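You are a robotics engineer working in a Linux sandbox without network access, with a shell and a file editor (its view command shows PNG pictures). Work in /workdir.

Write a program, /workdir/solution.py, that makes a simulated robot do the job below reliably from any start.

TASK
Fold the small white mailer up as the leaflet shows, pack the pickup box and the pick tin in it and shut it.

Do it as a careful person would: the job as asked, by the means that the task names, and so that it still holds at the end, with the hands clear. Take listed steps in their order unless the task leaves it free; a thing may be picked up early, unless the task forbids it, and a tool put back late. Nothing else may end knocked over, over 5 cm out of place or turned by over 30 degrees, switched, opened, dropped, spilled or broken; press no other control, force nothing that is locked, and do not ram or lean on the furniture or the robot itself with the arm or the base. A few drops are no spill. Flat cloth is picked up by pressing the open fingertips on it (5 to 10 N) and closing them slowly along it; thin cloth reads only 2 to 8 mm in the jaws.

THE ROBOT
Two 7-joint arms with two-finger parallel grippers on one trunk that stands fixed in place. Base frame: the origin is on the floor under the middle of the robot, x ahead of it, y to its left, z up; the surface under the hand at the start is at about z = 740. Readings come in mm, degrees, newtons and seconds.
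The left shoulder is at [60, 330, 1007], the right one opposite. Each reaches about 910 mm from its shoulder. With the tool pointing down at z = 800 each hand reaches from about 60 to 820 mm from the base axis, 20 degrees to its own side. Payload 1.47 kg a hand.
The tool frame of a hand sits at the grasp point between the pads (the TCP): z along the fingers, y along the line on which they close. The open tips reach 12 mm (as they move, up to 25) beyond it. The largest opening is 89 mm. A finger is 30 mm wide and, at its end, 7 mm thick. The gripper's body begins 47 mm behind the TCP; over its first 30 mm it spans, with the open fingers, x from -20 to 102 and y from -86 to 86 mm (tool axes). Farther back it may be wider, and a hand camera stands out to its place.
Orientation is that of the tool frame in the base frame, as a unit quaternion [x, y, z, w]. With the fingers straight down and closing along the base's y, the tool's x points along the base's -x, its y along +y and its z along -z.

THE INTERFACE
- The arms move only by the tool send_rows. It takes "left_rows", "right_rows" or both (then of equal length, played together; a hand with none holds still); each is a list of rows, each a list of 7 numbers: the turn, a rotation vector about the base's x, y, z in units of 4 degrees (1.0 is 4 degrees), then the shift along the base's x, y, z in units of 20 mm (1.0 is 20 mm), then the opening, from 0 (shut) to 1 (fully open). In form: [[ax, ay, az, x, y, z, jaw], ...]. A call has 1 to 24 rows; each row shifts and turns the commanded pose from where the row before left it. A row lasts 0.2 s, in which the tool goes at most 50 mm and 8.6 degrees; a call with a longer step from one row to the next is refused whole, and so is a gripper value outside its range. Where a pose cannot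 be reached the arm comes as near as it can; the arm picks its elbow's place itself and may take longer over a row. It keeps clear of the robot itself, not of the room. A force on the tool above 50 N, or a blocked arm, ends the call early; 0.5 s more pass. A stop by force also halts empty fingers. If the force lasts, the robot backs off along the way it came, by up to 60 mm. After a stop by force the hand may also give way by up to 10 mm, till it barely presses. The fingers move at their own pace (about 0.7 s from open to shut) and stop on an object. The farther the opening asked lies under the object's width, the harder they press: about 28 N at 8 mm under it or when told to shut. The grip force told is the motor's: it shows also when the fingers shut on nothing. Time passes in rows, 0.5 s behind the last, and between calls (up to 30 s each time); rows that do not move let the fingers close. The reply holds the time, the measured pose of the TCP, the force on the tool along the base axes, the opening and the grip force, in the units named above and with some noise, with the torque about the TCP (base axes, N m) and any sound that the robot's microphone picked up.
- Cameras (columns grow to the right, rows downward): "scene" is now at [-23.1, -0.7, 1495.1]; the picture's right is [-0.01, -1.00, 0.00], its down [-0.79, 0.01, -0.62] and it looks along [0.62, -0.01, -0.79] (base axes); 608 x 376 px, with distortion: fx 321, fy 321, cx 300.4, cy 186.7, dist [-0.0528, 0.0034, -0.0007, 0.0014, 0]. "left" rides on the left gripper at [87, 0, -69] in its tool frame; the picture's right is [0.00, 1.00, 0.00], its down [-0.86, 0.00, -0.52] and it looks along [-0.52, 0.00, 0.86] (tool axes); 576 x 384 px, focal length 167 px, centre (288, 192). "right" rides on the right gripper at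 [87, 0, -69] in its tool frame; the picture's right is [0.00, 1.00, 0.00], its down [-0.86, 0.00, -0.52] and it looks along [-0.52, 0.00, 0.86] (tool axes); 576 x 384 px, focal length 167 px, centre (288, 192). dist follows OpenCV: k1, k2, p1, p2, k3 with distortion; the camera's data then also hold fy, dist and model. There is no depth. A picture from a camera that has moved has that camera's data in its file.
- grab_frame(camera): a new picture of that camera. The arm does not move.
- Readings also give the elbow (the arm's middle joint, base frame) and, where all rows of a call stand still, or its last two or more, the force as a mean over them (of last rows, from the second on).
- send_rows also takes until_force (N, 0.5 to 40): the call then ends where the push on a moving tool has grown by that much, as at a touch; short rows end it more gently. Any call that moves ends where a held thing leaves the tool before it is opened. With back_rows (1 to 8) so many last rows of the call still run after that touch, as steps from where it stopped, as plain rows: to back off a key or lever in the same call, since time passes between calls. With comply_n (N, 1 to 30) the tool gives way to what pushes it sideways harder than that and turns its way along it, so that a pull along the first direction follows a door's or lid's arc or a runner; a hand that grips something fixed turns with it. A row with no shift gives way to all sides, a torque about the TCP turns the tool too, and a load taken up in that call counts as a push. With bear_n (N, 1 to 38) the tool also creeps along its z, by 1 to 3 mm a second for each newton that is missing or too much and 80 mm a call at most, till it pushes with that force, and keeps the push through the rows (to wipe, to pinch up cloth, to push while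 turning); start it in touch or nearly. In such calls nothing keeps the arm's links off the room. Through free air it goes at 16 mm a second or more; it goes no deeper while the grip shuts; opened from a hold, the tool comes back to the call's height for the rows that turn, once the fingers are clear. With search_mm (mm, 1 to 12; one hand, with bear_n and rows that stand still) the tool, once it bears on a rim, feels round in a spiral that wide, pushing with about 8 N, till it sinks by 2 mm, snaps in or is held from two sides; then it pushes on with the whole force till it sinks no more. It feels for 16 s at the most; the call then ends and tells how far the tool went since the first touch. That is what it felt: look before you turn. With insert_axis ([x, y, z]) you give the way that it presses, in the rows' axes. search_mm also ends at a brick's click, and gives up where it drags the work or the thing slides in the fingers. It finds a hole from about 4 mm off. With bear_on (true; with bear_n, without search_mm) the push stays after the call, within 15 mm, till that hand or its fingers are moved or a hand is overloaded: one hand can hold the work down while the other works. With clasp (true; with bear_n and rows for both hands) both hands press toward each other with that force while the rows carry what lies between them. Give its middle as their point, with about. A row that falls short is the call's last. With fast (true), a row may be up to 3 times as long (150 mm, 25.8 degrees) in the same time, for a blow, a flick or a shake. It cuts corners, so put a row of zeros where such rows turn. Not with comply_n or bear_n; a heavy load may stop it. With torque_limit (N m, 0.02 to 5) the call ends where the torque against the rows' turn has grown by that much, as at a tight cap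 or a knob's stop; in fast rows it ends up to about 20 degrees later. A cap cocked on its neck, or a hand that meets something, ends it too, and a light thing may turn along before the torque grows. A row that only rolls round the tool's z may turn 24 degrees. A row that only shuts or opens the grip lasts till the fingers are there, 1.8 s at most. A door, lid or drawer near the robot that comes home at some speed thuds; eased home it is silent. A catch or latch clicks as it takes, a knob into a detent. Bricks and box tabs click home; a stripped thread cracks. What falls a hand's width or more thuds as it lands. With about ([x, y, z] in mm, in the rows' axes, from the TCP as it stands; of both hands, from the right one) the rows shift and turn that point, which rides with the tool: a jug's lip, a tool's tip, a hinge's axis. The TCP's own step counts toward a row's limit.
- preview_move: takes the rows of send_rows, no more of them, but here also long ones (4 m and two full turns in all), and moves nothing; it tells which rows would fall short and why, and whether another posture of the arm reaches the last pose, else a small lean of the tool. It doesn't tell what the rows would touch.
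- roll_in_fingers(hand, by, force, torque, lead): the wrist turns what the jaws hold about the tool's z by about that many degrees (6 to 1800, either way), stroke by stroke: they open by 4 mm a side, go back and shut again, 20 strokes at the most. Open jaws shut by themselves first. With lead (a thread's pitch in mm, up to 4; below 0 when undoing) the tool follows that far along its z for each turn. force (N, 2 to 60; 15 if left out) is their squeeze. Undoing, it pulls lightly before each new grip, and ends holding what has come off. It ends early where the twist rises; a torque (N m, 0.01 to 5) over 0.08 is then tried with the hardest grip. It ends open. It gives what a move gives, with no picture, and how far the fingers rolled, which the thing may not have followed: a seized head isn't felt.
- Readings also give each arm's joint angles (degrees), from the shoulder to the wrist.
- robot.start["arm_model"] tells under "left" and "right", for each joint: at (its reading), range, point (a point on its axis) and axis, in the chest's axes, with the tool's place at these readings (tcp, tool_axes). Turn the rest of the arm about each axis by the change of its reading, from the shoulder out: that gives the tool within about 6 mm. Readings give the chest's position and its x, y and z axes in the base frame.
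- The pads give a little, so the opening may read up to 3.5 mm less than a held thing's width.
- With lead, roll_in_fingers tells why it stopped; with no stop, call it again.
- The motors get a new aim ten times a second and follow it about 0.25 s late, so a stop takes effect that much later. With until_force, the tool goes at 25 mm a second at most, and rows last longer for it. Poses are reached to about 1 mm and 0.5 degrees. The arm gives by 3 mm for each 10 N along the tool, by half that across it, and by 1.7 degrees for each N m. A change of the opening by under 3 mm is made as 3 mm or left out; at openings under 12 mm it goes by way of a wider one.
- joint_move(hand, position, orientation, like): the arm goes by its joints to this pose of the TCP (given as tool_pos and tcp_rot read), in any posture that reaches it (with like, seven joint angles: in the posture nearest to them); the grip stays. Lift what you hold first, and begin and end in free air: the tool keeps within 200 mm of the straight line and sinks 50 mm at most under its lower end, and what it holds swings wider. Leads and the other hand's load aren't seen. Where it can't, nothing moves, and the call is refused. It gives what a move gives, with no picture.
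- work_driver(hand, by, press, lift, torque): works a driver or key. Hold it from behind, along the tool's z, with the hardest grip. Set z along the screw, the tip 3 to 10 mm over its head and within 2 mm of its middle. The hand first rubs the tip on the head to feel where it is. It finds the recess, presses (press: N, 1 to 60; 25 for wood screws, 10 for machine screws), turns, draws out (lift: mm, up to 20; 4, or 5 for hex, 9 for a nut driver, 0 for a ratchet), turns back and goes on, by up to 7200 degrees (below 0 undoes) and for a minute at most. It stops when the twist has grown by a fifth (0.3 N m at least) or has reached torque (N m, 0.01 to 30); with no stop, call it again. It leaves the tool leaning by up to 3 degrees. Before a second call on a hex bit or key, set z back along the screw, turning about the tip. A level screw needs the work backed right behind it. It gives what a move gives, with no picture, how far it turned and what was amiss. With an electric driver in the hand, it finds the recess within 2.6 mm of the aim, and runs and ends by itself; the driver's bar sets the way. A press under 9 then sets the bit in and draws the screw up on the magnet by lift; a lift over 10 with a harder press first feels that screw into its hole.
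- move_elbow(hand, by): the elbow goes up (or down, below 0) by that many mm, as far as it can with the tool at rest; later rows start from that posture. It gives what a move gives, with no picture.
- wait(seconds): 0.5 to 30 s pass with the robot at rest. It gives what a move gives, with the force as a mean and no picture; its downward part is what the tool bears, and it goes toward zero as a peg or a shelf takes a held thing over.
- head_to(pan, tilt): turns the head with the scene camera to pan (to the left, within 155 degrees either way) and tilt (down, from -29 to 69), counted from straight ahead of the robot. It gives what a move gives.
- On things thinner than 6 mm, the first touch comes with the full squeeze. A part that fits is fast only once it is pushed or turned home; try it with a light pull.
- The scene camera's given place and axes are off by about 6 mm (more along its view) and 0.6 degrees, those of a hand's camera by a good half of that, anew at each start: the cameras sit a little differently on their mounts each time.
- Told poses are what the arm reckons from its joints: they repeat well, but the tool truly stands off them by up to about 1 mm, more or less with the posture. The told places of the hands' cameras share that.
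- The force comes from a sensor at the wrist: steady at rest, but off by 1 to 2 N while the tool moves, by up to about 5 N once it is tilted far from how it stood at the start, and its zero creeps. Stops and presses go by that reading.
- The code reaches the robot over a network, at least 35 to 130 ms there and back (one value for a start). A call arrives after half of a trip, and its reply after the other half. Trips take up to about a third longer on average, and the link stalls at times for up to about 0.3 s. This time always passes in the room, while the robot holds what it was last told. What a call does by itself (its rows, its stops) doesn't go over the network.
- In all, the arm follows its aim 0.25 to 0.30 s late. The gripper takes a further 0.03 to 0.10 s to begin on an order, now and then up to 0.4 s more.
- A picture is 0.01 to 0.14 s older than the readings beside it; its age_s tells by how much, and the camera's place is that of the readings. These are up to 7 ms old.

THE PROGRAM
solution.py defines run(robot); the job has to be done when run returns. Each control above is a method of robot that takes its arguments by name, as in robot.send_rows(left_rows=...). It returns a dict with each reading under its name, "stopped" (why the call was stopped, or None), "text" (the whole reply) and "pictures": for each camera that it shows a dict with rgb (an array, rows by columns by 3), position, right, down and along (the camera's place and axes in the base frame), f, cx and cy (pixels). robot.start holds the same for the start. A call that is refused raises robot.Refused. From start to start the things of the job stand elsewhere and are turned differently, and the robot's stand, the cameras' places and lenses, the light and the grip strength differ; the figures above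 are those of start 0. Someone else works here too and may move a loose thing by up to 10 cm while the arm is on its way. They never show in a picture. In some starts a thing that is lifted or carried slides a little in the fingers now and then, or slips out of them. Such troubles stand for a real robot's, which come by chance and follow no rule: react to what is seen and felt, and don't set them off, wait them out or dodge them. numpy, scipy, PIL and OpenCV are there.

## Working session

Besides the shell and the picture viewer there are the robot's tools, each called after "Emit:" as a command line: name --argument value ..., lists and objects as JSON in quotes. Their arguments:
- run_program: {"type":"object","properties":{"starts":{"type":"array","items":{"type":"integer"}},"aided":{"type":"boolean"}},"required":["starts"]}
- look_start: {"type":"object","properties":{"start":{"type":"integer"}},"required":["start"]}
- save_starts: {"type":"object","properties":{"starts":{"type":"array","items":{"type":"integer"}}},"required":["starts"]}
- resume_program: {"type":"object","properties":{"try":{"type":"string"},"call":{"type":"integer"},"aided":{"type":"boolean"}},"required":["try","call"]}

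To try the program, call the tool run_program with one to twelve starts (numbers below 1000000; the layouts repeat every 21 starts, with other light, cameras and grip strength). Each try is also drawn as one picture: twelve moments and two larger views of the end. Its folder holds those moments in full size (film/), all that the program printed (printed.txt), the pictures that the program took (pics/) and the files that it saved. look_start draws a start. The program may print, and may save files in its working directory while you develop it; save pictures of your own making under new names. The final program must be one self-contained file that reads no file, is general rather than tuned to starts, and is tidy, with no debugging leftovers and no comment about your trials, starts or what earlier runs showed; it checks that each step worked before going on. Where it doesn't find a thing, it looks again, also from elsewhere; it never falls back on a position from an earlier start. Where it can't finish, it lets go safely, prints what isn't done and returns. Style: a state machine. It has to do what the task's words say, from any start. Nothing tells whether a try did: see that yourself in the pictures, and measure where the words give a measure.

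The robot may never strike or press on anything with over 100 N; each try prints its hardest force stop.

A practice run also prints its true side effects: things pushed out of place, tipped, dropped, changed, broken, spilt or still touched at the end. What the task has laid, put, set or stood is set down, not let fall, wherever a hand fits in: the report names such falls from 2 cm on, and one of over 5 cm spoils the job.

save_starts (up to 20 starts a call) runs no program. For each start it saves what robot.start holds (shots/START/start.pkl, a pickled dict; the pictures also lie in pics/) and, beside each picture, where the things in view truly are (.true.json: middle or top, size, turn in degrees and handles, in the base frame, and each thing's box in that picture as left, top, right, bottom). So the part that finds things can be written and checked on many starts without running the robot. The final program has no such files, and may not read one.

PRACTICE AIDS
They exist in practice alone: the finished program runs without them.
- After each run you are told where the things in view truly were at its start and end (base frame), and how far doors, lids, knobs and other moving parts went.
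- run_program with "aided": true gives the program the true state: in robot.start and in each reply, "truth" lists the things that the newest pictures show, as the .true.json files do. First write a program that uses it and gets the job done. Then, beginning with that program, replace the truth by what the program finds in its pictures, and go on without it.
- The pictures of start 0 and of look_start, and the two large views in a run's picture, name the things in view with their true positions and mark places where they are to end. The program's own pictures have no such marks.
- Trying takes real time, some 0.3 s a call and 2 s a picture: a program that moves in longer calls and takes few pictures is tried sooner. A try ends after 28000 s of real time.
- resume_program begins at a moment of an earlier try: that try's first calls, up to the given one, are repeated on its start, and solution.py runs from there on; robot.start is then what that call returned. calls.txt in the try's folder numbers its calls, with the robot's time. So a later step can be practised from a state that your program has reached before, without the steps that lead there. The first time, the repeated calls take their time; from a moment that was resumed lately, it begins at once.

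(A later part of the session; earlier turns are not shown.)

```bash
cd /workdir && cat src/p5_job.py
```

```text
# ---------------------------------------------------------------- hand poses at the mailer

def behind(point, out, lean, jaw=0, depth=0, step=12):
    """Pushing toward the base from the direction out, the wrist leaning away from it.

    The point is on the front edge of the shut fingers, or on the far pad of the open ones, depth above its end.
    """
    rot = upright(Y if out[0] else X, out, lean)
    across = np.sign(rot[:, 1] @ out) * (-jaw / 2 if jaw else 6.5)
    return jaws_at(np.asarray(point, float) + across * rot[:, 1] + depth * rot[:, 2], rot, jaw, step)


def on_end_wall(end, v, angle, lean, out=1.5, step=12):
    """Pushing near the top of the back or front wall as it stands at this angle."""
    up, outward = vec(end * cosd(angle), 0, sind(angle)), vec(end * sind(angle), 0, -cosd(angle))
    radius = np.interp(angle, (100, 140), (50, 52))
    return behind(vec(end * 54, v, 1.5) + radius * up + out * outward, end * X, lean, step=step)


def on_ear(side, end, angle, step=15):
    """Pushing an ear as it stands at this angle; the wrist leans clear of the lid and of the other hand."""
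    if end > 0:
        swing, lean = np.interp(angle, (0, 30, 60, 90, 120), (0, 10, 30, 60, 85)), np.interp(angle, (30, 120), (35, 28))
    else:
        swing, lean = np.interp(angle, (60, 150), (0, -50)), np.interp(angle, (60, 150), (20, 25))
    along, normal = vec(-end * sind(angle), side * cosd(angle), 0), vec(end * cosd(angle), side * sind(angle), 0)
    rot = upright(side * Y, vec(-sind(swing), side * cosd(swing), 0), lean)
    return against(vec(end * 56, side * 85, 24) + 36 * along + 1.5 * normal, normal, rot, step)


def at_side_wall(side, w, z, lean=0, step=15):
    """The inner edge of the shut finger ends at (w, z), the wrist leaning outward."""
    rot = upright(-side * Y, side * Y, lean)
    return Way(vec(0, side * w, z) - 15 * rot[:, 0], rot, 0, step)


def astride(side, inner, z, outer, lean=0, step=8):
    """The jaws across a side wall: the inner pad's end at (inner, z), the outer one's at w = outer."""
    jaw = (outer - inner) / cosd(lean)
    middle = vec(0, side * (inner + outer) / 2, z - jaw / 2 * sind(lean))
    return jaws_at(middle, upright(-X, side * Y, lean), jaw, step)


def lid_axes(tilt):
    """Along the lid from its hinge, and out of its inner face. The lid is shut at a tilt of 0 and upright at 90."""
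    return vec(-cosd(tilt), 0, sind(tilt)), vec(-sind(tilt), 0, -cosd(tilt))


def on_lid(tilt, along, v=0, depth=0):
    up, inward = lid_axes(tilt)
    return vec(54.6, v, 60.7) + along * up + depth * inward


def on_flap(tilt, fold, along, clear=0):
    """A point on the flap's outer face, or clear of it."""
    ahead, inward = lid_axes(tilt - fold)
    return on_lid(tilt, 104.8) + along * ahead - (1.5 + clear) * inward


def beside_lid(side, tilt, w, depth, jaw, swing=0, step=15):
    """Reaching in from the side with the jaws across the lid; the front pad ends at w, depth before the lid.

    The wrist is swung round to the front by swing.
    """
    up, inward = lid_axes(tilt)
    wrist, front = cosd(swing) * side * Y + sind(swing) * inward, cosd(swing) * inward - sind(swing) * side * Y
    rot = tool(-wrist * cosd(18) - up * sind(18), up)
    return jaws_at(on_lid(tilt, 55, side * w, depth) - jaw / 2 * front, rot, jaw, step)


def spanning(rear, front, step):
    """The left hand from above, with the ends of its two pads at these points."""
    return jaws_at((rear + front) / 2, tool(np.cross(Y, rear - front), -Y), np.linalg.norm(rear - front), step)


def over_crease(tilt, fold):
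    """One pad on the lid and one on the flap, which keeps the flap folded as the lid comes down."""
    return spanning(on_lid(tilt, np.interp(tilt, (70, 92), (78, 91)), 0, -1.5), on_flap(tilt, fold, 33), 12)


def backward(slope):
    return vec(cosd(slope), 0, -sind(slope))


# ---------------------------------------------------------------- the job

class State(Enum):
    SURVEY = auto()
    TURN_BLANK = auto()
    LIFT_LID = auto()
    BACK_WALL = auto()
    LIFT_FRONT = auto()
    FRONT_WALL = auto()
    SQUARE_UP = auto()
    RIGHT_EARS = auto()
    LEFT_EARS = auto()
    LEFT_WALL = auto()
    RIGHT_WALL = auto()
    PACK_BOX = auto()
    SHIFT_BOX = auto()
    PACK_TIN = auto()
    WINGS = auto()
    SHUT_LID = auto()
    PRESS_LID = auto()
    DONE = auto()


class Job:
    """The state machine. Each step looks, acts, checks the result and names the next state, or raises Setback."""

    ATTEMPTS = 4
    PASSES = 12  # A state also repeats after moving an item aside, and for each further slide of the blank.

    def __init__(self, robot):
        self.robot, self.arms = robot, Arms(robot)
        self.mounts = {camera: np.zeros(6) for camera in ("scene", "left", "right")}
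        self.edge = self.layout = self.mailer = None
        self.folds, self.loose, self.items = {}, set(), {}
        self.clicks, self.box_side = 0, LEFT
        self.state, self.setbacks = State.SURVEY, Counter()

    def run(self):
        passes = Counter()
        while self.state is not State.DONE:
            passes[self.state] += 1
            try:
                require(passes[self.state] <= self.PASSES, "the step does not come to an end")
                self.state = self.step()
            except (Setback, self.robot.Refused) as trouble:
                print(f"{self.state.name}: {trouble}")
                self.setbacks[self.state] += 1
                self.let_go()
                if self.setbacks[self.state] >= self.ATTEMPTS:
                    print("Not done:", ", ".join(state.name for state in list(State)[self.state.value - 1:-1]))
                    return
                if self.state is State.SHUT_LID:  # That step begins with the lid in the right hand.
                    self.state = State.WINGS
        print("The mailer is folded, packed and shut.")

    def step(self):
        return {
            State.SURVEY: self.survey,
            State.TURN_BLANK: self.turn_blank,
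            State.LIFT_LID: self.lift_lid,
            State.BACK_WALL: self.back_wall,
            State.LIFT_FRONT: self.lift_front,
            State.FRONT_WALL: self.front_wall,
            State.SQUARE_UP: self.square_up,
            State.RIGHT_EARS: lambda: self.ears(RIGHT, State.LEFT_EARS),
            State.LEFT_EARS: lambda: self.ears(LEFT, State.LEFT_WALL),
            State.LEFT_WALL: self.left_wall,
            State.RIGHT_WALL: self.right_wall,
            State.PACK_BOX: self.pack_box,
            State.SHIFT_BOX: self.shift_box,
            State.PACK_TIN: self.pack_tin,
            State.WINGS: self.wings,
            State.SHUT_LID: self.shut_lid,
            State.PRESS_LID: self.press_lid,
        }[self.state]()

    # ---- looking

    def view(self, camera):
        return View(camera, self.robot.grab_frame(camera=camera)["pictures"][camera], self.mounts, self.edge)

    def locate(self, *hands):
        """Measures where the mailer is with these hands' cameras, and works in its frame from now on."""
        for hand in hands:
            self.arms.settle(hand)
        faces = mailer_faces(self.folds, self.loose)
        views = [self.view(NAME[hand]) for hand in hands]
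        place, share = fit(views, faces, CARD_TINT, self.mailer)
        if share < 0.6:
            views.append(self.view("scene"))
            yaws = self.mailer.yaw + np.arange(-48, 49, 6)
            guesses = [view.search(faces, CARD_TINT, self.mailer, (140, 140), yaws)[0] for view in views]
            place, share = max([(place, share)] + [fit(views, faces, CARD_TINT, guess) for guess in guesses],
                               key=lambda result: result[1])
            require(share > 0.45, "the mailer is not to be seen")
        self.mailer = self.arms.frame = place
        return views

    def confirm(self, *hands):
        """Looks once more from close by; the mailer has to be about where it was."""
        before = self.mailer
        self.locate(*hands)
        require(self.mailer.distance(before) < 15 and abs(wrap(self.mailer.yaw - before.yaw)) < 6, "the mailer has moved")

    def bare(self, views, otherwise):
        """Whether the table shows where the mailer would, if its creases stood otherwise."""
        table = rectangle(self.edge + 8, self.edge + 330, -420, 420) + TABLE * Z
        card = total = 0
        for view in views:
            region = view.silhouette(mailer_faces(self.folds | otherwise), self.mailer) & view.covering(table)
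            region = (region > grown(view.silhouette(mailer_faces(self.folds), self.mailer), 3)) & ~view.dark
            card, total = card + np.sum(region & view.tinted(CARD_TINT)), total + np.sum(region)
        return total < 30 or card / total < 0.35

    def find(self, item, views):
        """Where the item lies on the table, by the first of these views that shows it, or None."""
        near, span = (self.items[item], (130, 130)) if self.items[item] else (Place(self.edge + 200, 0), (200, 600))
        for view in views:
            place, match = view.spot(item, near, span)
            if match > (0.25 if view.camera == "scene" else 0.4) and view.shows_whole(item, place):
                return place
        return None

    # ---- hands

    def park(self, hand, camera=90):
        """Takes a hand up and aside, into a good posture. Its camera's heading: 0 ahead, 90 outward, -90 inward."""
        arms = self.arms
        arms.frame = Place(min(self.mailer.x - 50, self.edge + 90), self.mailer.y)
        tip, spot = arms.aim(hand).tip, vec(0, hand * 270, 250)
        arms.go(hand, Way(vec(tip[0], tip[1], max(tip[2], 130))), Way(spot, arms.unwound(hand)))
        arms.settle(hand)
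        arms.repose(hand, Way(spot, upright(heading(hand * camera))))
        arms.frame = self.mailer

    def park_both(self, cameras=None):
        """Parks first the hand that is nearer to the mailer."""
        for hand in sorted(HANDS, key=lambda hand: hand * self.mailer.to_local(self.arms.measured(hand)[0])[1]):
            self.park(hand, cameras[hand] if cameras else 90)

    def let_go(self):
        """Opens the jaws and draws each hand back along its fingers, last the one that holds the mailer down."""
        arms = self.arms

        def draw_back(hand):
            tip, rot = arms.local(*arms.measured(hand))
            jaw = np.clip(arms.width(hand) + 12, 70 * (tip[2] > 90), OPEN)
            arms.go(hand, Way(tip, rot, jaw, rows=3), Way(tip - (tip[2] < 200) * 90 * rot[:, 2], step=15))

        hands = sorted(HANDS, key=lambda hand: arms.force(hand)[2])
        for action in (draw_back, lambda hand: self.mailer and self.park(hand, 0)):
            for hand in hands:
                try:
                    action(hand)
                except (Setback, self.robot.Refused) as trouble:
                    print(f"While letting go: {trouble}")

    def pinch(self, hand, what):
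        self.arms.go(hand, Way(jaw=0, rows=3))
        require(1.5 < self.arms.width(hand) < 6, f"the {what} is not in the jaws")

    def crease(self, hand, end, v, first, last):
        """Bends an end wall far over, so that it springs back to about upright."""
        arms = self.arms
        zero = arms.force(hand)
        arms.go(hand, *(on_end_wall(end, v, angle, 42) for angle in first),
                *(on_end_wall(end, v, angle, lean) for angle, lean in ((120, 40), (140, 33), (155, 28))))
        for angle in last:
            if np.linalg.norm(arms.force(hand) - zero) < 27:
                arms.go(hand, on_end_wall(end, v, angle, 25, step=5))
        resisted = np.linalg.norm(arms.force(hand) - zero) > 4
        arms.go(hand, *(on_end_wall(end, v, angle, lean, 4, 20) for angle, lean in ((150, 30), (120, 40), (90, 42))),
                behind((end * 115, v, 45), end * X, 42, step=20))
        require(resisted, "the wall was not under the finger")

    def steady(self, hand):
        """One hand holds the base down, leaning out of the other's way."""
        rot = upright(hand * Y, hand * Y, 20)
        self.arms.go(hand, Way((-10, hand * 60, 120), rot, 0))
        self.arms.hold_down(hand, (0, hand * 30, CARD), rot, 22)

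    @staticmethod
    def lookout(hand):
        return Way((0, hand * 150, 150), upright(hand * Y), 0)

    # ---- finding things and making room

    def survey(self):
        arms = self.arms
        arms.frame = Place(0, 0)
        for hand in HANDS:
            arms.repose(hand, Way((340, hand * 500, 250), upright(hand * Y)))
        self.robot.head_to(pan=(0, 15, -15)[self.setbacks[State.SURVEY] % 3], tilt=54)
        self.edge = None
        scene = self.view("scene")
        self.edge, faces = scene.edge, mailer_faces({})
        place, score = scene.search(faces, CARD_TINT, Place(self.edge + 180, 0), (200, 320), range(-180, 180, 6))
        require(score > 0.5, "the mailer is not to be seen")
        place = fit([scene], faces, CARD_TINT, place)[0]

        # Two views by each hand tell both where the blank is and how the cameras sit on their mounts.
        views, arms.frame = [scene], Place(min(place.x, self.edge + 150, 580), place.y)
        for cameras in ({hand: hand * Y for hand in HANDS}, {hand: X for hand in HANDS}):
            arms.move({hand: [Way((0, hand * 140, 170), upright(cameras[hand]), 0), Way(rows=2)] for hand in HANDS})
            views += [self.view(NAME[hand]) for hand in HANDS]
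        self.mailer, share = fit(views, faces, CARD_TINT, place, calibrate=True)
        require(share > 0.8, "the pictures of the mailer do not agree")
        self.edge = table_edge(scene)
        self.items = dict.fromkeys((BOX, TIN))
        self.items = {item: self.find(item, views) for item in self.items}
        require(all(self.items.values()), "the pickup box or the pick tin is not to be seen")
        self.layout = Layout(scene, self.edge, self.mailer, self.items)
        return State.TURN_BLANK

    def make_room(self, views):
        """Moves aside an item that lies where the mailer or the fingers are going to be; tells whether it did."""
        flat = self.mailer if self.state is State.TURN_BLANK else None
        turned = self.layout.turned if self.state.value <= State.SQUARE_UP.value else None
        room = self.layout.room(flat, turned, self.layout.square if turned else self.mailer)
        for item in self.items:
            self.items[item] = self.find(item, views) or self.items[item]
            if not self.items[item]:
                self.look_around_for(item)
                return True
        for item, place in self.items.items():
            if self.layout.overlaps(room, item, place):
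                others = sum(self.layout.footprint(other, at) for other, at in self.items.items() if other is not item)
                hand = self.pick(item)
                spot = self.layout.spot_for(item, self.arms.frame, hand, room | others)
                self.arms.go(hand, Way((0, 0, 20), step=10), holding=True)
                self.arms.frame = spot
                self.arms.go(hand, Way((0, 0, 20), step=20), holding=True)
< truncated lines 318-583 >
...                 *(on_ear(side, end, angle) for angle in (0, 30, 60, 90, 120, 145, 163)))
            arms.go(side, *(on_ear(side, end, angle, 20) for angle in (145, 120, 90, 65)),
                    Way((end * 25, side * 150, 45)), Way((0, side * 170, 100)))
        self.nudge_ears(side)
        arms.move({side: [self.lookout(side)], -side: [Way((0, -side * 45, 60)), Way((0, -side * 90, 130))]})
        self.folds.update({"front": 81, "back": 73, ("front ear", side): 80, ("back ear", side): 80})
        views = self.locate(side)
        require(all(self.bare(views, {(ear, side): -10}) for ear in ("front ear", "back ear")), "an ear still stands out")
        return following

    def raise_side_wall(self, side, grip):
        """Stands the side wall up and takes its top between the open jaws; the other hand holds the front wall."""
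        arms = self.arms

        def at(w, z, lean=0, step=15):
            return at_side_wall(side, w, z, lean, step)

        def arc(angle, lean, radius=85):
            return at(88.2 + radius * cosd(angle), 1.5 + radius * sind(angle), lean)

        self.locate(side)
        if ("outer", side) not in self.folds:
            self.nudge_ears(side)
        arms.go(side, Way((0, side * 240, 130), upright(X), 0))
        # The mailer is tipped, so that the fingers get under the wall's edge.
        pivot, tipped = vec(0, -side * 88, 0), turn(side * X, 9)
        arms.move({side: [at(235, 110, 10, 40), at(230, 24, 34, 30), at(190, 22, 34)],
                   -side: [Way(pivot + tipped @ (grip.tip - pivot), tipped @ grip.rot)]})
        arms.move({side: [Way(), arc(15, 34), arc(30, 34), arc(45, 34), arc(60, 34), arc(75, 30), arc(90, 20, 88),
                          arc(100, 10, 92), at(62, 93)], -side: [grip.but(tip=grip.tip - 2 * Z, rows=3)]})
        arms.go(side, Way((0, side * 69, 93), upright(-X), 0))
        self.folds["outer", side] = 90
        self.loose.add(("outer", side))
        require(self.bare([self.view(NAME[side])], {("outer", side): 0}), "the side wall has not come up")
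        arms.go(side, *(astride(side, 69, 93, 69 + jaw) for jaw in (12, 25, 38, 50)), astride(side, 52, 82, 102, step=10))

    def roll_inner_wall(self, side):
        """Rolls the inner wall over the ears, lets its tabs drop into their slots and presses them home."""
        arms = self.arms

        def follow(*stations, rows=1):
            arms.go(side, *(astride(side, *station).but(rows=rows) for station in stations))

        if ("inner", side) in self.folds:  # The wall may have sprung half open again.
            arms.go(side, astride(side, 60, 140, 135, 30, 40), astride(side, 60, 88, 135, 30, 15))
            follow((20, 88, 94, 30))
        else:
            follow((45, 72, 98, 5))
        self.folds.update({("top", side): 60, ("inner", side): 60})
        follow((43, 64, 94, 15), (50, 58, 90, 17), (52, 44, 90, 15), (50, 30, 90, 10), (51, 18, 90, 3), (54, 11, 90))
        # The pads rise as they close, or their friction would jam the tabs on the floor.
        follow((62, 13, 90), (70, 15, 90), (74, 17, 90), (78, 17, 90), (82, 17, 88), (82, 17, 88), rows=2)
        require(7 < arms.width(side) < 13, "the side wall is not doubled between the jaws")
        follow((82, 14, 88), (76, 14, 90), (82, 14, 88), (82, 11, 88), (76, 11, 90), rows=3)
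        arms.go(side, astride(side, 60, 14, 100).but(rows=2), astride(side, 60, 90, 100, step=25))
        arms.go(side, Way((0, side * 80, 95), jaw=0))
        arms.press(side, (0, side * 80, RIM), upright(-X), 20)
        arms.go(side, Way((0, side * 80, 66), step=6), Way((0, side * 90, 110)))
        require(self.latched(side), "the tabs did not click home")

    def latched(self, side):
        """Whether a side wall's tabs were heard to click home; if so, the wall counts as done."""
        if self.arms.clicks == self.clicks:
            return False
        self.clicks = self.arms.clicks
        self.folds.update({"front": 90, "back": 90} | {(name, side): 90 for name in (
            "outer", "top", "inner", "front ear", "back ear")})
        self.loose -= {("outer", side)}
        return True

    def brace_end_walls(self):
        """The right hand drags its two ears together to their stop and eases off: both end walls then stand upright."""
        arms = self.arms

        def pads(u, z, jaw, step=40):
            return jaws_at((middle + u, -88, z), upright(-Y), jaw, step)

        arms.go(RIGHT, self.lookout(RIGHT).but(jaw=88))
        self.locate(RIGHT)
        middle = -1
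        for _ in range(4):
            arms.go(RIGHT, pads(3, 80, 88), pads(3, 68, 88), pads(3, 49, 88, 5))
            arms.go(RIGHT, pads(2, 48, 80), pads(1, 46.5, 72), pads(0, 45, 64), pads(-0.5, 44, 56), Way(rows=2))
            u, _, z = arms.tip(RIGHT)
            if z < 46.8 and abs(u) < 4:
                arms.go(RIGHT, pads(-0.5, 45.5, 62).but(rows=2))
                return
            arms.go(RIGHT, pads(0, 80, 56))
            middle -= np.clip(0.6 * u, -3, 3)  # The hand is drawn toward an ear on which a pad sticks.
        raise Setback("the end walls do not stand upright")

    def left_wall(self):
        if not self.latched(LEFT):
            self.look_from_both_sides()
            if ("inner", LEFT) not in self.folds:
                self.raise_side_wall(LEFT, self.grip_front_wall(RIGHT, 20))
                self.leave_front_wall(RIGHT)
            self.brace_end_walls()
            self.roll_inner_wall(LEFT)
            self.arms.go(RIGHT, Way((0, -88, 75)), Way((0, -140, 130), jaw=0))
        return State.RIGHT_WALL

    def right_wall(self):
        if not self.latched(RIGHT):
            self.look_from_both_sides()
            grip = self.grip_front_wall(LEFT, 20)
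            if ("inner", RIGHT) not in self.folds:
                self.raise_side_wall(RIGHT, grip)
            self.roll_inner_wall(RIGHT)
            self.leave_front_wall(LEFT)
        self.loose = {"lid"}
        return State.PACK_BOX

    # ---- packing

    def look_from_above(self, hand, height=130):
        """Locates the folded mailer from between a hand's open fingers."""
        tip = self.arms.aim(hand).tip
        self.arms.go(hand, Way(vec(*tip[:2], max(tip[2], height - 20)), step=25),
                     Way((0, 0, height), upright(-X), OPEN), Way(rows=2))
        return self.locate(hand)[0]

    def lies_inside(self, hand, item):
        view = self.look_from_above(hand)
        return view.shows_on_card(item.mark, view.covering(self.mailer.to_base(rectangle(-35, 45, -62, 62) + 20 * Z)))

    def pack(self, item, u, v):
        """Sets an item down in the mailer, lengthwise from front to back. If it doesn't go in, it is put back."""
        arms = self.arms
        if self.setbacks[self.state]:
            self.park(LEFT, -160)
            if self.lies_inside(LEFT, item):
                return True
        hand = self.pick(item)
        origin = arms.frame
        arms.go(hand, Way((0, 0, 38), step=16), holding=True)
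        arms.frame = self.mailer
        tip, rot, *_ = arms.aim(hand)
        route = [Way(vec(tip[0], hand * max(hand * tip[1], 230), 38), rot),
                 Way((0, hand * 190, 38), upright(heading(hand * -160))), Way((0, hand * 165, 85)),
                 Way((u, v, 85), upright(-X))]
        arms.go(hand, *route, Way(rows=2), holding=True)
        self.locate(hand)
        arms.go(hand, Way((u, v, 78), upright(-X)), holding=True)
        if not self.lower(hand, item, (u, v, CARD)):
            arms.go(hand, *route[::-1], holding=True)
            arms.frame = origin
            arms.go(hand, Way((0, 0, 38), upright(X)), holding=True)
            self.set_down(hand, item)
            return False
        if item is BOX:  # Only against the back wall does the box leave room for the flap.
            tip = arms.tip(hand) + 3 * Z
            arms.go(hand, Way(tip), Way(tip + 10 * X, step=4), holding=True)
            self.lower(hand, item, (u + 10, v, CARD))
        self.release(hand, item)
        require(self.lies_inside(hand, item), f"the {item.name} is not in the mailer")
        return True

    def pack_box(self):
        return State.SHIFT_BOX if self.pack(BOX, 0, 15 * self.box_side) else State.PACK_BOX

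    def shift_box(self):
        """Pushes the box to one side to make room for the tin, while the other hand backs the mailer up."""
        arms, side = self.arms, self.box_side
        self.park_both({side: 90, -side: -160})
        self.look_from_above(-side)
        before, stop = self.mailer, against(vec(4, side * 92, 22), side * Y, upright(side * Y, side * Y, 38)).but(jaw=40)
        arms.move({side: [stop.but(tip=stop.tip + (0, side * 50, 60)), stop.but(tip=stop.tip + side * 15 * Y),
                          stop.but(step=8)],
                   -side: [Way((4, -side * 28, 110), upright(-X), 0), Way((4, -side * 28, 45))]})
        arms.go(-side, Way((4, -side * 28, 9), step=5), until_force=6)
        z = arms.tip(-side)[2]
        if z > 18:
            self.box_side = -side
            raise Setback("the finger came down on the pickup box")
        arms.go(-side, Way((4, side * 15, z), step=8), Way((4, side * 7, z + 3)))
        arms.go(side, Way(stop.tip + side * 20 * Y), Way((0, side * 240, 170), upright(side * Y), 0))
        require(self.lies_inside(-side, BOX) and self.mailer.distance(before) < 8, "the pickup box did not slide aside")
        return State.PACK_TIN

    def pack_tin(self):
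        return State.WINGS if self.pack(TIN, 5, -16 * self.box_side) else State.SHIFT_BOX

    # ---- the lid

    def fold_wing(self, side):
        """Sweeps a wing round with the front pad and squeezes it against the lid."""
        def at(w, depth, opening, step=15):
            return beside_lid(side, 92, w, depth, opening, step=step)

        arc = [at(77.2 + 38 * cosd(a) + 1.5 * sind(a), 38 * sind(a) - 1.5 * cosd(a) - lag, 56)
               for a, lag in ((0, 8), (25, 7), (50, 7), (75, 7), (95, 3), (115, 0))]
        self.arms.go(side, at(150, -14, 20, 40), at(114, -14, 20), *arc, at(48, 33, 54), at(44, 24, 36))
        self.arms.go(side, at(44, 17, 22).but(rows=2), at(44, 6.5, 8).but(jaw=0, rows=3))
        require(5.5 < self.arms.width(side) < 12, "the wing is not folded in the jaws")

    def leave_wing(self, side):
        """Lets the wing spring back slowly, and draws it on to a right angle."""
        self.arms.go(side, *(beside_lid(side, 92, *station) for station in (
            (46, 28, 38), (46, 45, 58), (47, 56, 70), (48, 38, 70, 40), (62, 40, 70, 40, 5), (62, 40, 70, 40),
            (54, 60, 70, 40), (150, 60, 70, 10, 30))))
        self.folds["wing", side] = 92

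    def wings(self):
        arms = self.arms
        if "flap" in self.folds:
            return State.PRESS_LID
        self.park_both({LEFT: -160, RIGHT: -90})
        self.look_from_above(LEFT)
        arms.go(LEFT, Way((-30, 100, 130), jaw=40))
        arms.move({hand: [Way((-20, hand * 170, 130), upright(-hand * Y), 40)] for hand in HANDS})
        tilt = 90 - self.folds["lid"]
        arms.move({LEFT: [beside_lid(LEFT, tilt, 170, 20, 40, step=40)],
                   RIGHT: [beside_lid(RIGHT, 92, 190, -14, 20, step=40)]})

        def pinch(angle, down=0):
            way = beside_lid(LEFT, angle, 62, 1.5, 3, step=40)
            return way.but(tip=way.tip - down * Z, jaw=0)

        arms.go(LEFT, beside_lid(LEFT, tilt, 62, 20, 40, step=30), pinch(tilt).but(rows=3))
        require(1.5 < arms.width(LEFT) < 12, "the lid is not in the jaws")

        # The lid is stood upright, and the mailer is drawn to where the left hand can reach over it.
        goal = Place(min(self.mailer.x, max(self.edge + 62, 480)), float(np.clip(self.mailer.y, 10, 40)))
        arms.move({LEFT: [pinch((tilt + 92) / 2, 1), pinch(92, 2), self.carried(pinch(92, 2), goal).but(step=15)],
                   RIGHT: [Way(), Way(), self.carried(arms.aim(RIGHT), goal)]})
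        self.mailer = arms.frame = goal
        self.fold_wing(RIGHT)
        arms.shift(RIGHT, -2 * Z)
        arms.go(LEFT, beside_lid(LEFT, 92, 62, 20, 40), beside_lid(LEFT, 92, 150, 20, 40, step=40))
        self.fold_wing(LEFT)
        self.leave_wing(LEFT)
        return State.SHUT_LID

    def shut_lid(self):
        arms = self.arms

        def rear_pad(fold, clear, slope, step=15):
            point = on_flap(92, fold, 37, clear)
            return spanning(point, point - 40 * backward(slope), step)

        def front_pad(fold, clear, slope):
            point = on_flap(92, fold, 33, clear)
            return spanning(point + 50 * backward(slope), point, 15)

        def on_top(tilt, slope, step=6):
            point = on_lid(tilt, 78, 0, -1.5)
            return spanning(point, point - 36 * backward(slope), step)

        # While the right hand keeps the lid up, the left creases the flap and takes it over.
        first = rear_pad(0, 20, 0, 40)
        arms.go(LEFT, Way(first.tip + (-40, 170, 0)), first.but(tip=first.tip + 120 * Y), first,
                *(rear_pad(*station) for station in ((0, 3, 0), (15, 0, 0), (30, 0, 0), (50, 0, 0), (70, 0, 0),
                                                     (85, 0, -8), (104, 0, -15))))
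        arms.go(LEFT, rear_pad(75, 0, 0), rear_pad(50, 5, 5), rear_pad(40, 14, 8))
        arms.go(LEFT, front_pad(45, 12, 8), front_pad(60, 4, 8), front_pad(80, 0, 8), front_pad(95, 0, 8),
                over_crease(92, 108))
        self.leave_wing(RIGHT)

        # The right hand backs the mailer up as the left brings the lid down and the flap in behind the front wall.
        stop = against(vec(55.5, 0, 38), X, tool(vec(-0.55, 1.1, -1), X))
        arms.go(RIGHT, stop.but(tip=stop.tip + (30, -150, 60)), Way(stop.tip + 20 * X), Way(stop.tip + 2 * X, step=10))
        arms.go(LEFT, *(over_crease(*station) for station in ((80, 110), (65, 110), (50, 113), (40, 115), (32, 116),
                                                              (26, 116), (21, 115))))
        self.folds.update(lid=90, flap=90)
        arms.go(LEFT, on_top(16, -27), on_top(10, -13), on_top(4, 4), on_top(0, 12), on_top(-4, 12).but(rows=3))
        arms.go(LEFT, on_top(10, 12), on_top(40, 12, 20), Way((0, 150, 170), upright(-Y)))
        arms.go(RIGHT, Way(stop.tip + (20, -40, 20)), Way(stop.tip + (10, -170, 100)))
        return State.PRESS_LID

    def press_lid(self):
        """Presses the lid home, feels whether it lies on the rim, and looks whether it stays shut."""
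        arms = self.arms
        self.park_both({LEFT: -160, RIGHT: 90})
        self.look_from_above(LEFT, 170)
        arms.go(LEFT, Way((-30, 0, 150), jaw=0))
        arms.press(LEFT, (-30, 0, RIM), upright(-X), 7)
        require(arms.tip(LEFT)[2] < RIM + 4, "the lid does not go right down")
        require(self.bare([self.look_from_above(LEFT, 170)], {"lid": 50, "flap": 30}), "the lid sprang open")
        self.park(LEFT, -160)
        return State.DONE


def run(robot):
    Job(robot).run()
```

Emit:
run_program --starts '[7,17,19,21,22,23,24,25,27,29,32,35]' --aided true

```text
start 7: the program ran to its end; ended at 593 s after 296 calls; force stops 0; side effects: none; picture: runs/068_start7/film.png
truly, at the start (base frame, mm): small white mailer middle [574.0, -57.0, 741.0], turned -95.0 degrees; pickup box middle [635.0, 258.0, 749.0], turned -74.0 degrees; small white mailer inside top [578.0, -57.0, 743.0], turned -95.0 degrees; pick tin middle [640.0, -342.0, 748.0], turned 30.0 degrees; small white mailer right inner wall middle [558.0, -239.0, 741.0], turned to 0.0 degrees (shut 90.0, open 0.0); small white mailer right wall top middle [561.0, -207.0, 741.0], turned to 0.0 degrees (shut 90.0, open 0.0); small white mailer right outer wall middle [564.0, -174.0, 741.0], turned to -0.0 degrees (shut 90.0, open 0.0); small white mailer right back ear middle [646.0, -172.0, 741.0], turned to 0.0 degrees (shut 90.0, open 0.0); small white mailer left front ear middle [503.0, 59.0, 741.0], turned to -0.0 degrees (shut 90.0, open 0.0); small white mailer right front ear middle [483.0, -157.0, 741.0], turned to -0.0 degrees (shut 90.0, open 0.0); small white mailer right lid wing middle [731.0, -170.0, 741.0], turned to 0.0 degrees (shut 90.0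, open 0.0); small white mailer left inner wall middle [591.0, 126.0, 741.0], turned to 0.0 degrees (shut 90.0, open 0.0); small white mailer left wall top middle [588.0, 94.0, 741.0], turned to 0.0 degrees (shut 90.0, open 0.0); small white mailer left outer wall middle [585.0, 61.0, 741.0], turned to -0.0 degrees (shut 90.0, open 0.0); small white mailer front wall middle [492.0, -49.0, 741.0], turned to 0.0 degrees (shut 90.0, open 0.0); small white mailer back wall middle [658.0, -64.0, 741.0], turned to -0.0 degrees (shut 90.0, open 0.0)
truly, at the end (base frame, mm): small white mailer left wall top middle [497.0, 96.0, 800.0], turned to 93.0 degrees (shut 90.0, open 0.0); small white mailer right wall top middle [495.0, -74.0, 800.0], turned to 93.4 degrees (shut 90.0, open 0.0); small white mailer left outer wall middle [497.0, 99.0, 771.0], turned to 89.5 degrees (shut 90.0, open 0.0); small white mailer right outer wall middle [495.0, -78.0, 771.0], turned to 89.5 degrees (shut 90.0, open 0.0); small white mailer left inner wall middle [497.0, 92.0, 771.0], turned to 86.3 degrees (shut 90.0, open 0.0); small white mailer right inner wall middle [495.0, -71.0, 771.0], turned to 85.9 degrees (shut 90.0, open 0.0); small white mailer lid middle [496.0, 11.0, 798.0], turned to 91.3 degrees (shut 90.0, open 0.0); small white mailer front wall middle [442.0, 11.0, 771.0], turned to 89.2 degrees (shut 90.0, open 0.0); small white mailer tuck flap middle [445.0, 11.0, 770.0], turned to 88.2 degrees (shut 90.0, open 0.0); small white mailer back wall middle [549.0, 10.0, 771.0], turned to 91.2 degrees (shut 90.0, open 0.0); mailer leaflet middle [826.0, 366.0, 873.0], turned -99.0 degrees; lamp jewel middle [498.0, -230.0, 585.0], turned -90.0 degrees; fuse cap middle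 [498.0, -150.0, 587.0], turned -90.0 degrees
truly, parts that move: small white mailer right inner wall turns from 90 (shut) to 0 (open) degrees: 0 at the start, 0 to 109.5 on the way, 85.9 at the end; small white mailer right wall top turns from 90 (shut) to 0 (open) degrees: 0 at the start, 0 to 99 on the way, 93.4 at the end; small white mailer right outer wall turns from 90 (shut) to 0 (open) degrees: -0 at the start, -1.2 to 90.4 on the way, 89.5 at the end; small white mailer right back ear turns from 90 (shut) to 0 (open) degrees: 0 at the start, -36 to 151.7 on the way, 89.5 at the end; small white mailer left front ear turns from 90 (shut) to 0 (open) degrees: -0 at the start, -52.3 to 154.7 on the way, 89.5 at the end; small white mailer right front ear turns from 90 (shut) to 0 (open) degrees: -0 at the start, -52.3 to 154.1 on the way, 89.5 at the end; small white mailer right lid wing turns from 90 (shut) to 0 (open) degrees: 0 at the start, -0.6 to 172 on the way, 89 at the end; small white mailer left inner wall turns from 90 (shut) to 0 (open) degrees: 0 at the start, 0 to 106.2 on the way, 86.3 at the end
The mailer is folded, packed and shut.
end t 593.4 calls 296 ro=90 rbe=90 T=88 L=91 B=91 F=89 lbe=90 rfe=90 lfe=90 li=86 lt=93 lo=90 ri=86 rt=94 rw=89 lw=90

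start 17: the program ran to its end; ended at 602 s after 315 calls; force stops 0; side effects: none; picture: runs/068_start17/film.png
truly, at the start (base frame, mm): small white mailer middle [554.0, -9.0, 741.0], turned -107.0 degrees; pickup box middle [599.0, 374.0, 749.0], turned -75.0 degrees; small white mailer inside top [558.0, -10.0, 743.0], turned -107.0 degrees; pick tin middle [591.0, -258.0, 748.0], turned 11.0 degrees; small white mailer right inner wall middle [499.0, -183.0, 741.0], turned to 0.0 degrees (shut 90.0, open 0.0); small white mailer right wall top middle [509.0, -153.0, 741.0], turned to 0.0 degrees (shut 90.0, open 0.0); small white mailer right outer wall middle [519.0, -121.0, 741.0], turned to -0.0 degrees (shut 90.0, open 0.0); small white mailer right front ear middle [443.0, -88.0, 741.0], turned to -0.0 degrees (shut 90.0, open 0.0); small white mailer right back ear middle [600.0, -137.0, 741.0], turned to 0.0 degrees (shut 90.0, open 0.0); small white mailer left front ear middle [508.0, 120.0, 741.0], turned to -0.0 degrees (shut 90.0, open 0.0); small white mailer front wall middle [474.0, 16.0, 741.0], turned to 0.0 degrees (shut 90.0, open 0.0); small white mailer left outer wall middle [589.0, 104.0, 741.0], turned to -0.0 degrees (shut 90.0, open 0.0); small white mailer left wall top middle [599.0, 135.0, 741.0], turned to 0.0 degrees (shut 90.0, open 0.0); small white mailer left inner wall middle [609.0, 166.0, 741.0], turned to 0.0 degrees (shut 90.0, open 0.0); small white mailer right lid wing middle [683.0, -152.0, 741.0], turned to 0.0 degrees (shut 90.0, open 0.0); small white mailer back wall middle [634.0, -34.0, 741.0], turned to -0.0 degrees (shut 90.0, open 0.0)
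truly, at the end (base frame, mm): small white mailer left wall top middle [481.0, 98.0, 800.0], turned to 93.0 degrees (shut 90.0, open 0.0); small white mailer right wall top middle [479.0, -73.0, 800.0], turned to 93.4 degrees (shut 90.0, open 0.0); small white mailer left outer wall middle [481.0, 101.0, 771.0], turned to 89.5 degrees (shut 90.0, open 0.0); small white mailer right outer wall middle [479.0, -76.0, 771.0], turned to 89.5 degrees (shut 90.0, open 0.0); small white mailer left inner wall middle [481.0, 94.0, 771.0], turned to 86.3 degrees (shut 90.0, open 0.0); small white mailer right inner wall middle [479.0, -69.0, 771.0], turned to 85.9 degrees (shut 90.0, open 0.0); small white mailer lid middle [480.0, 13.0, 798.0], turned to 91.3 degrees (shut 90.0, open 0.0); small white mailer front wall middle [426.0, 13.0, 771.0], turned to 89.2 degrees (shut 90.0, open 0.0); small white mailer tuck flap middle [429.0, 13.0, 770.0], turned to 88.3 degrees (shut 90.0, open 0.0); small white mailer back wall middle [533.0, 12.0, 771.0], turned to 91.2 degrees (shut 90.0, open 0.0); mailer leaflet middle [784.0, 429.0, 873.0], turned -97.0 degrees; lamp jewel middle [448.0, -130.0, 585.0], turned -90.0 degrees
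truly, parts that move: small white mailer right inner wall turns from 90 (shut) to 0 (open) degrees: 0 at the start, 0 to 109.2 on the way, 85.9 at the end; small white mailer right wall top turns from 90 (shut) to 0 (open) degrees: 0 at the start, 0 to 99.1 on the way, 93.4 at the end; small white mailer right outer wall turns from 90 (shut) to 0 (open) degrees: -0 at the start, -0.3 to 90.4 on the way, 89.5 at the end; small white mailer right front ear turns from 90 (shut) to 0 (open) degrees: -0 at the start, -54.3 to 156.2 on the way, 89.5 at the end; small white mailer right back ear turns from 90 (shut) to 0 (open) degrees: 0 at the start, -41.9 to 153.7 on the way, 89.5 at the end; small white mailer left front ear turns from 90 (shut) to 0 (open) degrees: -0 at the start, -54.3 to 153 on the way, 89.5 at the end; small white mailer front wall turns from 90 (shut) to 0 (open) degrees: 0 at the start, 0 to 154.9 on the way, 89.2 at the end; small white mailer left outer wall turns from 90 (shut) to 0 (open) degrees: -0 at the start, -0 to 90.5 on the way, 89.5 at the end
The mailer is folded, packed and shut.
end t 602.1 calls 315 rbe=90 T=88 L=91 B=91 F=90 lbe=90 rfe=90 lfe=90 ro=90 li=86 lt=93 lo=90 rw=88 ri=86 rt=94 lw=90

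start 19: the program ran to its end; ended at 661 s after 332 calls; force stops 0; side effects: none; picture: runs/068_start19/film.png
truly, at the start (base frame, mm): small white mailer middle [569.0, -111.0, 741.0], turned -82.0 degrees; pickup box middle [610.0, 199.0, 749.0], turned -77.0 degrees; small white mailer inside top [573.0, -111.0, 743.0], turned -82.0 degrees; pick tin middle [636.0, -392.0, 748.0], turned 12.0 degrees; small white mailer left front ear middle [473.0, -15.0, 741.0], turned to -0.0 degrees (shut 90.0, open 0.0); small white mailer left inner wall middle [544.0, 70.0, 741.0], turned to 0.0 degrees (shut 90.0, open 0.0); small white mailer left wall top middle [549.0, 38.0, 741.0], turned to 0.0 degrees (shut 90.0, open 0.0); small white mailer left outer wall middle [553.0, 5.0, 741.0], turned to -0.0 degrees (shut 90.0, open 0.0); small white mailer right front ear middle [502.0, -230.0, 741.0], turned to -0.0 degrees (shut 90.0, open 0.0); small white mailer front wall middle [486.0, -123.0, 741.0], turned to 0.0 degrees (shut 90.0, open 0.0); small white mailer right outer wall middle [584.0, -228.0, 741.0], turned to -0.0 degrees (shut 90.0, open 0.0); small white mailer right wall top middle [589.0, -261.0, 741.0], turned to 0.0 degrees (shut 90.0, open 0.0); small white mailer right inner wall middle [593.0, -293.0, 741.0], turned to 0.0 degrees (shut 90.0, open 0.0); small white mailer left back ear middle [636.0, 7.0, 741.0], turned to 0.0 degrees (shut 90.0, open 0.0); small white mailer back wall middle [652.0, -100.0, 741.0], turned to -0.0 degrees (shut 90.0, open 0.0); small white mailer right back ear middle [665.0, -208.0, 741.0], turned to 0.0 degrees (shut 90.0, open 0.0)
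truly, at the end (base frame, mm): small white mailer left wall top middle [493.0, 98.0, 800.0], turned to 93.3 degrees (shut 90.0, open 0.0); small white mailer right wall top middle [492.0, -72.0, 801.0], turned to 87.9 degrees (shut 90.0, open 0.0); small white mailer left outer wall middle [493.0, 102.0, 771.0], turned to 89.5 degrees (shut 90.0, open 0.0); small white mailer right outer wall middle [492.0, -75.0, 771.0], turned to 89.5 degrees (shut 90.0, open 0.0); small white mailer left inner wall middle [493.0, 95.0, 771.0], turned to 86.0 degrees (shut 90.0, open 0.0); small white mailer right inner wall middle [492.0, -68.0, 772.0], turned to 91.4 degrees (shut 90.0, open 0.0); small white mailer lid middle [493.0, 13.0, 798.0], turned to 91.3 degrees (shut 90.0, open 0.0); small white mailer front wall middle [438.0, 13.0, 771.0], turned to 89.2 degrees (shut 90.0, open 0.0); small white mailer tuck flap middle [441.0, 13.0, 770.0], turned to 88.2 degrees (shut 90.0, open 0.0); small white mailer back wall middle [546.0, 13.0, 771.0], turned to 91.2 degrees (shut 90.0, open 0.0); mailer leaflet middle [828.0, 282.0, 873.0], turned -95.0 degrees; lamp jewel middle [498.0, -280.0, 585.0], turned -90.0 degrees; fuse cap middle [498.0, -200.0, 587.0], turned -90.0 degrees
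truly, parts that move: small white mailer left front ear turns from 90 (shut) to 0 (open) degrees: -0 at the start, -52.9 to 159.5 on the way, 89.5 at the end; small white mailer left inner wall turns from 90 (shut) to 0 (open) degrees: 0 at the start, 0 to 104.7 on the way, 86 at the end; small white mailer left wall top turns from 90 (shut) to 0 (open) degrees: 0 at the start, 0 to 99 on the way, 93.3 at the end; small white mailer left outer wall turns from 90 (shut) to 0 (open) degrees: -0 at the start, -0 to 90.5 on the way, 89.5 at the end; small white mailer right front ear turns from 90 (shut) to 0 (open) degrees: -0 at the start, -52.9 to 153.2 on the way, 89.5 at the end; small white mailer front wall turns from 90 (shut) to 0 (open) degrees: 0 at the start, -0.2 to 154.5 on the way, 89.2 at the end; small white mailer right outer wall turns from 90 (shut) to 0 (open) degrees: -0 at the start, -1.6 to 90.4 on the way, 89.5 at the end; small white mailer right wall top turns from 90 (shut) to 0 (open) degrees: 0 at the start, 0 to 98.7 on the way, 87.9 at the end
call 24 TURN_BLANK: the thing slipped out of the fingers
The mailer is folded, packed and shut.
end t 661.3 calls 332 ro=90 rbe=90 T=88 L=91 B=91 F=90 lbe=90 rfe=90 lfe=90 li=86 lt=94 lo=90 rw=88 ri=91 rt=88 lw=91

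start 21: the program ran to its end; ended at 629 s after 334 calls; force stops 0; side effects: none; picture: runs/068_start21/film.png
truly, at the start (base frame, mm): small white mailer middle [568.0, -66.0, 741.0], turned -94.0 degrees; pickup box middle [579.0, 261.0, 749.0], turned -73.0 degrees; small white mailer inside top [572.0, -66.0, 743.0], turned -94.0 degrees; pick tin middle [594.0, -343.0, 748.0], turned -3.0 degrees; small white mailer left front ear middle [495.0, 49.0, 741.0], turned to -0.0 degrees (shut 90.0, open 0.0); small white mailer right front ear middle [478.0, -168.0, 741.0], turned to -0.0 degrees (shut 90.0, open 0.0); small white mailer left inner wall middle [582.0, 117.0, 741.0], turned to 0.0 degrees (shut 90.0, open 0.0); small white mailer left wall top middle [580.0, 85.0, 741.0], turned to 0.0 degrees (shut 90.0, open 0.0); small white mailer left outer wall middle [577.0, 52.0, 741.0], turned to -0.0 degrees (shut 90.0, open 0.0); small white mailer right wall top middle [557.0, -216.0, 741.0], turned to 0.0 degrees (shut 90.0, open 0.0); small white mailer right inner wall middle [555.0, -248.0, 741.0], turned to 0.0 degrees (shut 90.0, open 0.0); small white mailer right outer wall middle [559.0, -183.0, 741.0], turned to -0.0 degrees (shut 90.0, open 0.0); small white mailer front wall middle [485.0, -60.0, 741.0], turned to 0.0 degrees (shut 90.0, open 0.0); small white mailer left back ear middle [658.0, 36.0, 741.0], turned to 0.0 degrees (shut 90.0, open 0.0); small white mailer right back ear middle [642.0, -180.0, 741.0], turned to 0.0 degrees (shut 90.0, open 0.0); small white mailer back wall middle [652.0, -72.0, 741.0], turned to -0.0 degrees (shut 90.0, open 0.0)
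truly, at the end (base frame, mm): small white mailer left wall top middle [481.0, 96.0, 800.0], turned to 92.7 degrees (shut 90.0, open 0.0); small white mailer right wall top middle [479.0, -74.0, 800.0], turned to 90.7 degrees (shut 90.0, open 0.0); small white mailer left outer wall middle [481.0, 99.0, 771.0], turned to 89.5 degrees (shut 90.0, open 0.0); small white mailer right outer wall middle [479.0, -78.0, 771.0], turned to 89.5 degrees (shut 90.0, open 0.0); small white mailer left inner wall middle [481.0, 92.0, 771.0], turned to 86.6 degrees (shut 90.0, open 0.0); small white mailer right inner wall middle [479.0, -70.0, 771.0], turned to 88.6 degrees (shut 90.0, open 0.0); small white mailer lid middle [480.0, 11.0, 798.0], turned to 91.3 degrees (shut 90.0, open 0.0); small white mailer front wall middle [425.0, 12.0, 771.0], turned to 89.2 degrees (shut 90.0, open 0.0); small white mailer tuck flap middle [428.0, 12.0, 770.0], turned to 88.2 degrees (shut 90.0, open 0.0); small white mailer back wall middle [533.0, 10.0, 771.0], turned to 91.2 degrees (shut 90.0, open 0.0); mailer leaflet middle [794.0, 346.0, 873.0], turned -88.0 degrees; lamp jewel middle [448.0, -230.0, 585.0], turned -90.0 degrees; fuse cap middle [448.0, -150.0, 587.0], turned -90.0 degrees
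truly, parts that move: small white mailer left front ear turns from 90 (shut) to 0 (open) degrees: -0 at the start, -47.1 to 152.2 on the way, 89.5 at the end; small white mailer right front ear turns from 90 (shut) to 0 (open) degrees: -0 at the start, -47.1 to 155.6 on the way, 89.5 at the end; small white mailer left inner wall turns from 90 (shut) to 0 (open) degrees: 0 at the start, -0.1 to 109.3 on the way, 86.6 at the end; small white mailer left wall top turns from 90 (shut) to 0 (open) degrees: 0 at the start, -0.1 to 99 on the way, 92.7 at the end; small white mailer left outer wall turns from 90 (shut) to 0 (open) degrees: -0 at the start, -0 to 90.5 on the way, 89.5 at the end; small white mailer right wall top turns from 90 (shut) to 0 (open) degrees: 0 at the start, 0 to 99.1 on the way, 90.7 at the end; small white mailer right inner wall turns from 90 (shut) to 0 (open) degrees: 0 at the start, -0.1 to 108.5 on the way, 88.6 at the end; small white mailer right outer wall turns from 90 (shut) to 0 (open) degrees: -0 at the start, -0.3 to 90.4 on the way, 89.5 at the end
The mailer is folded, packed and shut.
end t 629.3 calls 334 T=88 L=91 B=91 F=90 lbe=90 rbe=90 rfe=90 lfe=90 ro=90 li=86 lt=93 lo=90 rw=89 ri=88 rt=91 lw=89

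start 22: the program ran to its end; ended at 610 s after 311 calls; force stops 0; side effects: none; picture: runs/068_start22/film.png
truly, at the start (base frame, mm): small white mailer middle [601.0, -127.0, 741.0], turned -80.0 degrees; pickup box middle [706.0, 223.0, 749.0], turned -77.0 degrees; small white mailer inside top [605.0, -126.0, 743.0], turned -80.0 degrees; pick tin middle [650.0, -378.0, 748.0], turned 11.0 degrees; small white mailer right front ear middle [539.0, -248.0, 741.0], turned to -0.0 degrees (shut 90.0, open 0.0); small white mailer front wall middle [519.0, -141.0, 741.0], turned to 0.0 degrees (shut 90.0, open 0.0); small white mailer left front ear middle [501.0, -34.0, 741.0], turned to -0.0 degrees (shut 90.0, open 0.0); small white mailer right outer wall middle [622.0, -243.0, 741.0], turned to -0.0 degrees (shut 90.0, open 0.0); small white mailer right wall top middle [627.0, -275.0, 741.0], turned to 0.0 degrees (shut 90.0, open 0.0); small white mailer right inner wall middle [633.0, -307.0, 741.0], turned to 0.0 degrees (shut 90.0, open 0.0); small white mailer left outer wall middle [581.0, -11.0, 741.0], turned to -0.0 degrees (shut 90.0, open 0.0)
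truly, at the end (base frame, mm): small white mailer left wall top middle [538.0, 98.0, 800.0], turned to 93.3 degrees (shut 90.0, open 0.0); small white mailer right wall top middle [537.0, -73.0, 801.0], turned to 89.4 degrees (shut 90.0, open 0.0); small white mailer left outer wall middle [538.0, 101.0, 771.0], turned to 89.5 degrees (shut 90.0, open 0.0); small white mailer right outer wall middle [537.0, -76.0, 771.0], turned to 89.5 degrees (shut 90.0, open 0.0); small white mailer left inner wall middle [538.0, 94.0, 771.0], turned to 86.0 degrees (shut 90.0, open 0.0); small white mailer right inner wall middle [537.0, -69.0, 772.0], turned to 89.9 degrees (shut 90.0, open 0.0); small white mailer lid middle [538.0, 13.0, 798.0], turned to 91.3 degrees (shut 90.0, open 0.0); small white mailer front wall middle [483.0, 13.0, 771.0], turned to 89.2 degrees (shut 90.0, open 0.0); small white mailer tuck flap middle [486.0, 13.0, 770.0], turned to 88.2 degrees (shut 90.0, open 0.0); small white mailer back wall middle [591.0, 12.0, 771.0], turned to 91.2 degrees (shut 90.0, open 0.0); lamp jewel middle [548.0, -280.0, 585.0], turned -90.0 degrees; fuse cap middle [548.0, -200.0, 587.0], turned -90.0 degrees
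truly, parts that move: small white mailer right front ear turns from 90 (shut) to 0 (open) degrees: -0 at the start, -48.8 to 155.9 on the way, 89.5 at the end; small white mailer front wall turns from 90 (shut) to 0 (open) degrees: 0 at the start, 0 to 153.3 on the way, 89.2 at the end; small white mailer left front ear turns from 90 (shut) to 0 (open) degrees: -0 at the start, -48.8 to 156.6 on the way, 89.5 at the end; small white mailer right outer wall turns from 90 (shut) to 0 (open) degrees: -0 at the start, -0.8 to 90.4 on the way, 89.5 at the end; small white mailer right wall top turns from 90 (shut) to 0 (open) degrees: 0 at the start, 0 to 99.1 on the way, 89.4 at the end; small white mailer right inner wall turns from 90 (shut) to 0 (open) degrees: 0 at the start, 0 to 109.5 on the way, 89.9 at the end; small white mailer left outer wall turns from 90 (shut) to 0 (open) degrees: -0 at the start, -0 to 90.4 on the way, 89.5 at the end; small white mailer left wall top turns from 90 (shut) to 0 (open) degrees: 0 at the start, 0 to 99.1 on the way, 93.3 at the end
The mailer is folded, packed and shut.
end t 610.0 calls 311 rbe=90 ro=90 T=88 L=91 B=91 F=89 lbe=90 rfe=90 lfe=90 lo=90 li=86 lt=94 rw=88 ri=90 rt=90 lw=90

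start 23: the program ran to its end; ended at 626 s after 315 calls; force stops 0; side effects: none; picture: runs/068_start23/film.png
truly, at the start (base frame, mm): small white mailer middle [598.0, 25.0, 741.0], turned -113.0 degrees; pickup box middle [598.0, 282.0, 749.0], turned -78.0 degrees; small white mailer inside top [602.0, 23.0, 743.0], turned -113.0 degrees; pick tin middle [583.0, -277.0, 748.0], turned 15.0 degrees; small white mailer left front ear middle [565.0, 157.0, 741.0], turned to -0.0 degrees (shut 90.0, open 0.0); small white mailer front wall middle [522.0, 57.0, 741.0], turned to 0.0 degrees (shut 90.0, open 0.0); small white mailer right inner wall middle [527.0, -144.0, 741.0], turned to 0.0 degrees (shut 90.0, open 0.0); small white mailer right wall top middle [540.0, -114.0, 741.0], turned to 0.0 degrees (shut 90.0, open 0.0); small white mailer left outer wall middle [644.0, 133.0, 741.0], turned to -0.0 degrees (shut 90.0, open 0.0); small white mailer right front ear middle [480.0, -44.0, 741.0], turned to -0.0 degrees (shut 90.0, open 0.0); small white mailer left wall top middle [657.0, 164.0, 741.0], turned to 0.0 degrees (shut 90.0, open 0.0); small white mailer right outer wall middle [553.0, -84.0, 741.0], turned to -0.0 degrees (shut 90.0, open 0.0); small white mailer left inner wall middle [670.0, 193.0, 741.0], turned to 0.0 degrees (shut 90.0, open 0.0); small white mailer right back ear middle [632.0, -107.0, 741.0], turned to 0.0 degrees (shut 90.0, open 0.0); small white mailer left back ear middle [716.0, 93.0, 741.0], turned to 0.0 degrees (shut 90.0, open 0.0); small white mailer back wall middle [675.0, -8.0, 741.0], turned to -0.0 degrees (shut 90.0, open 0.0)
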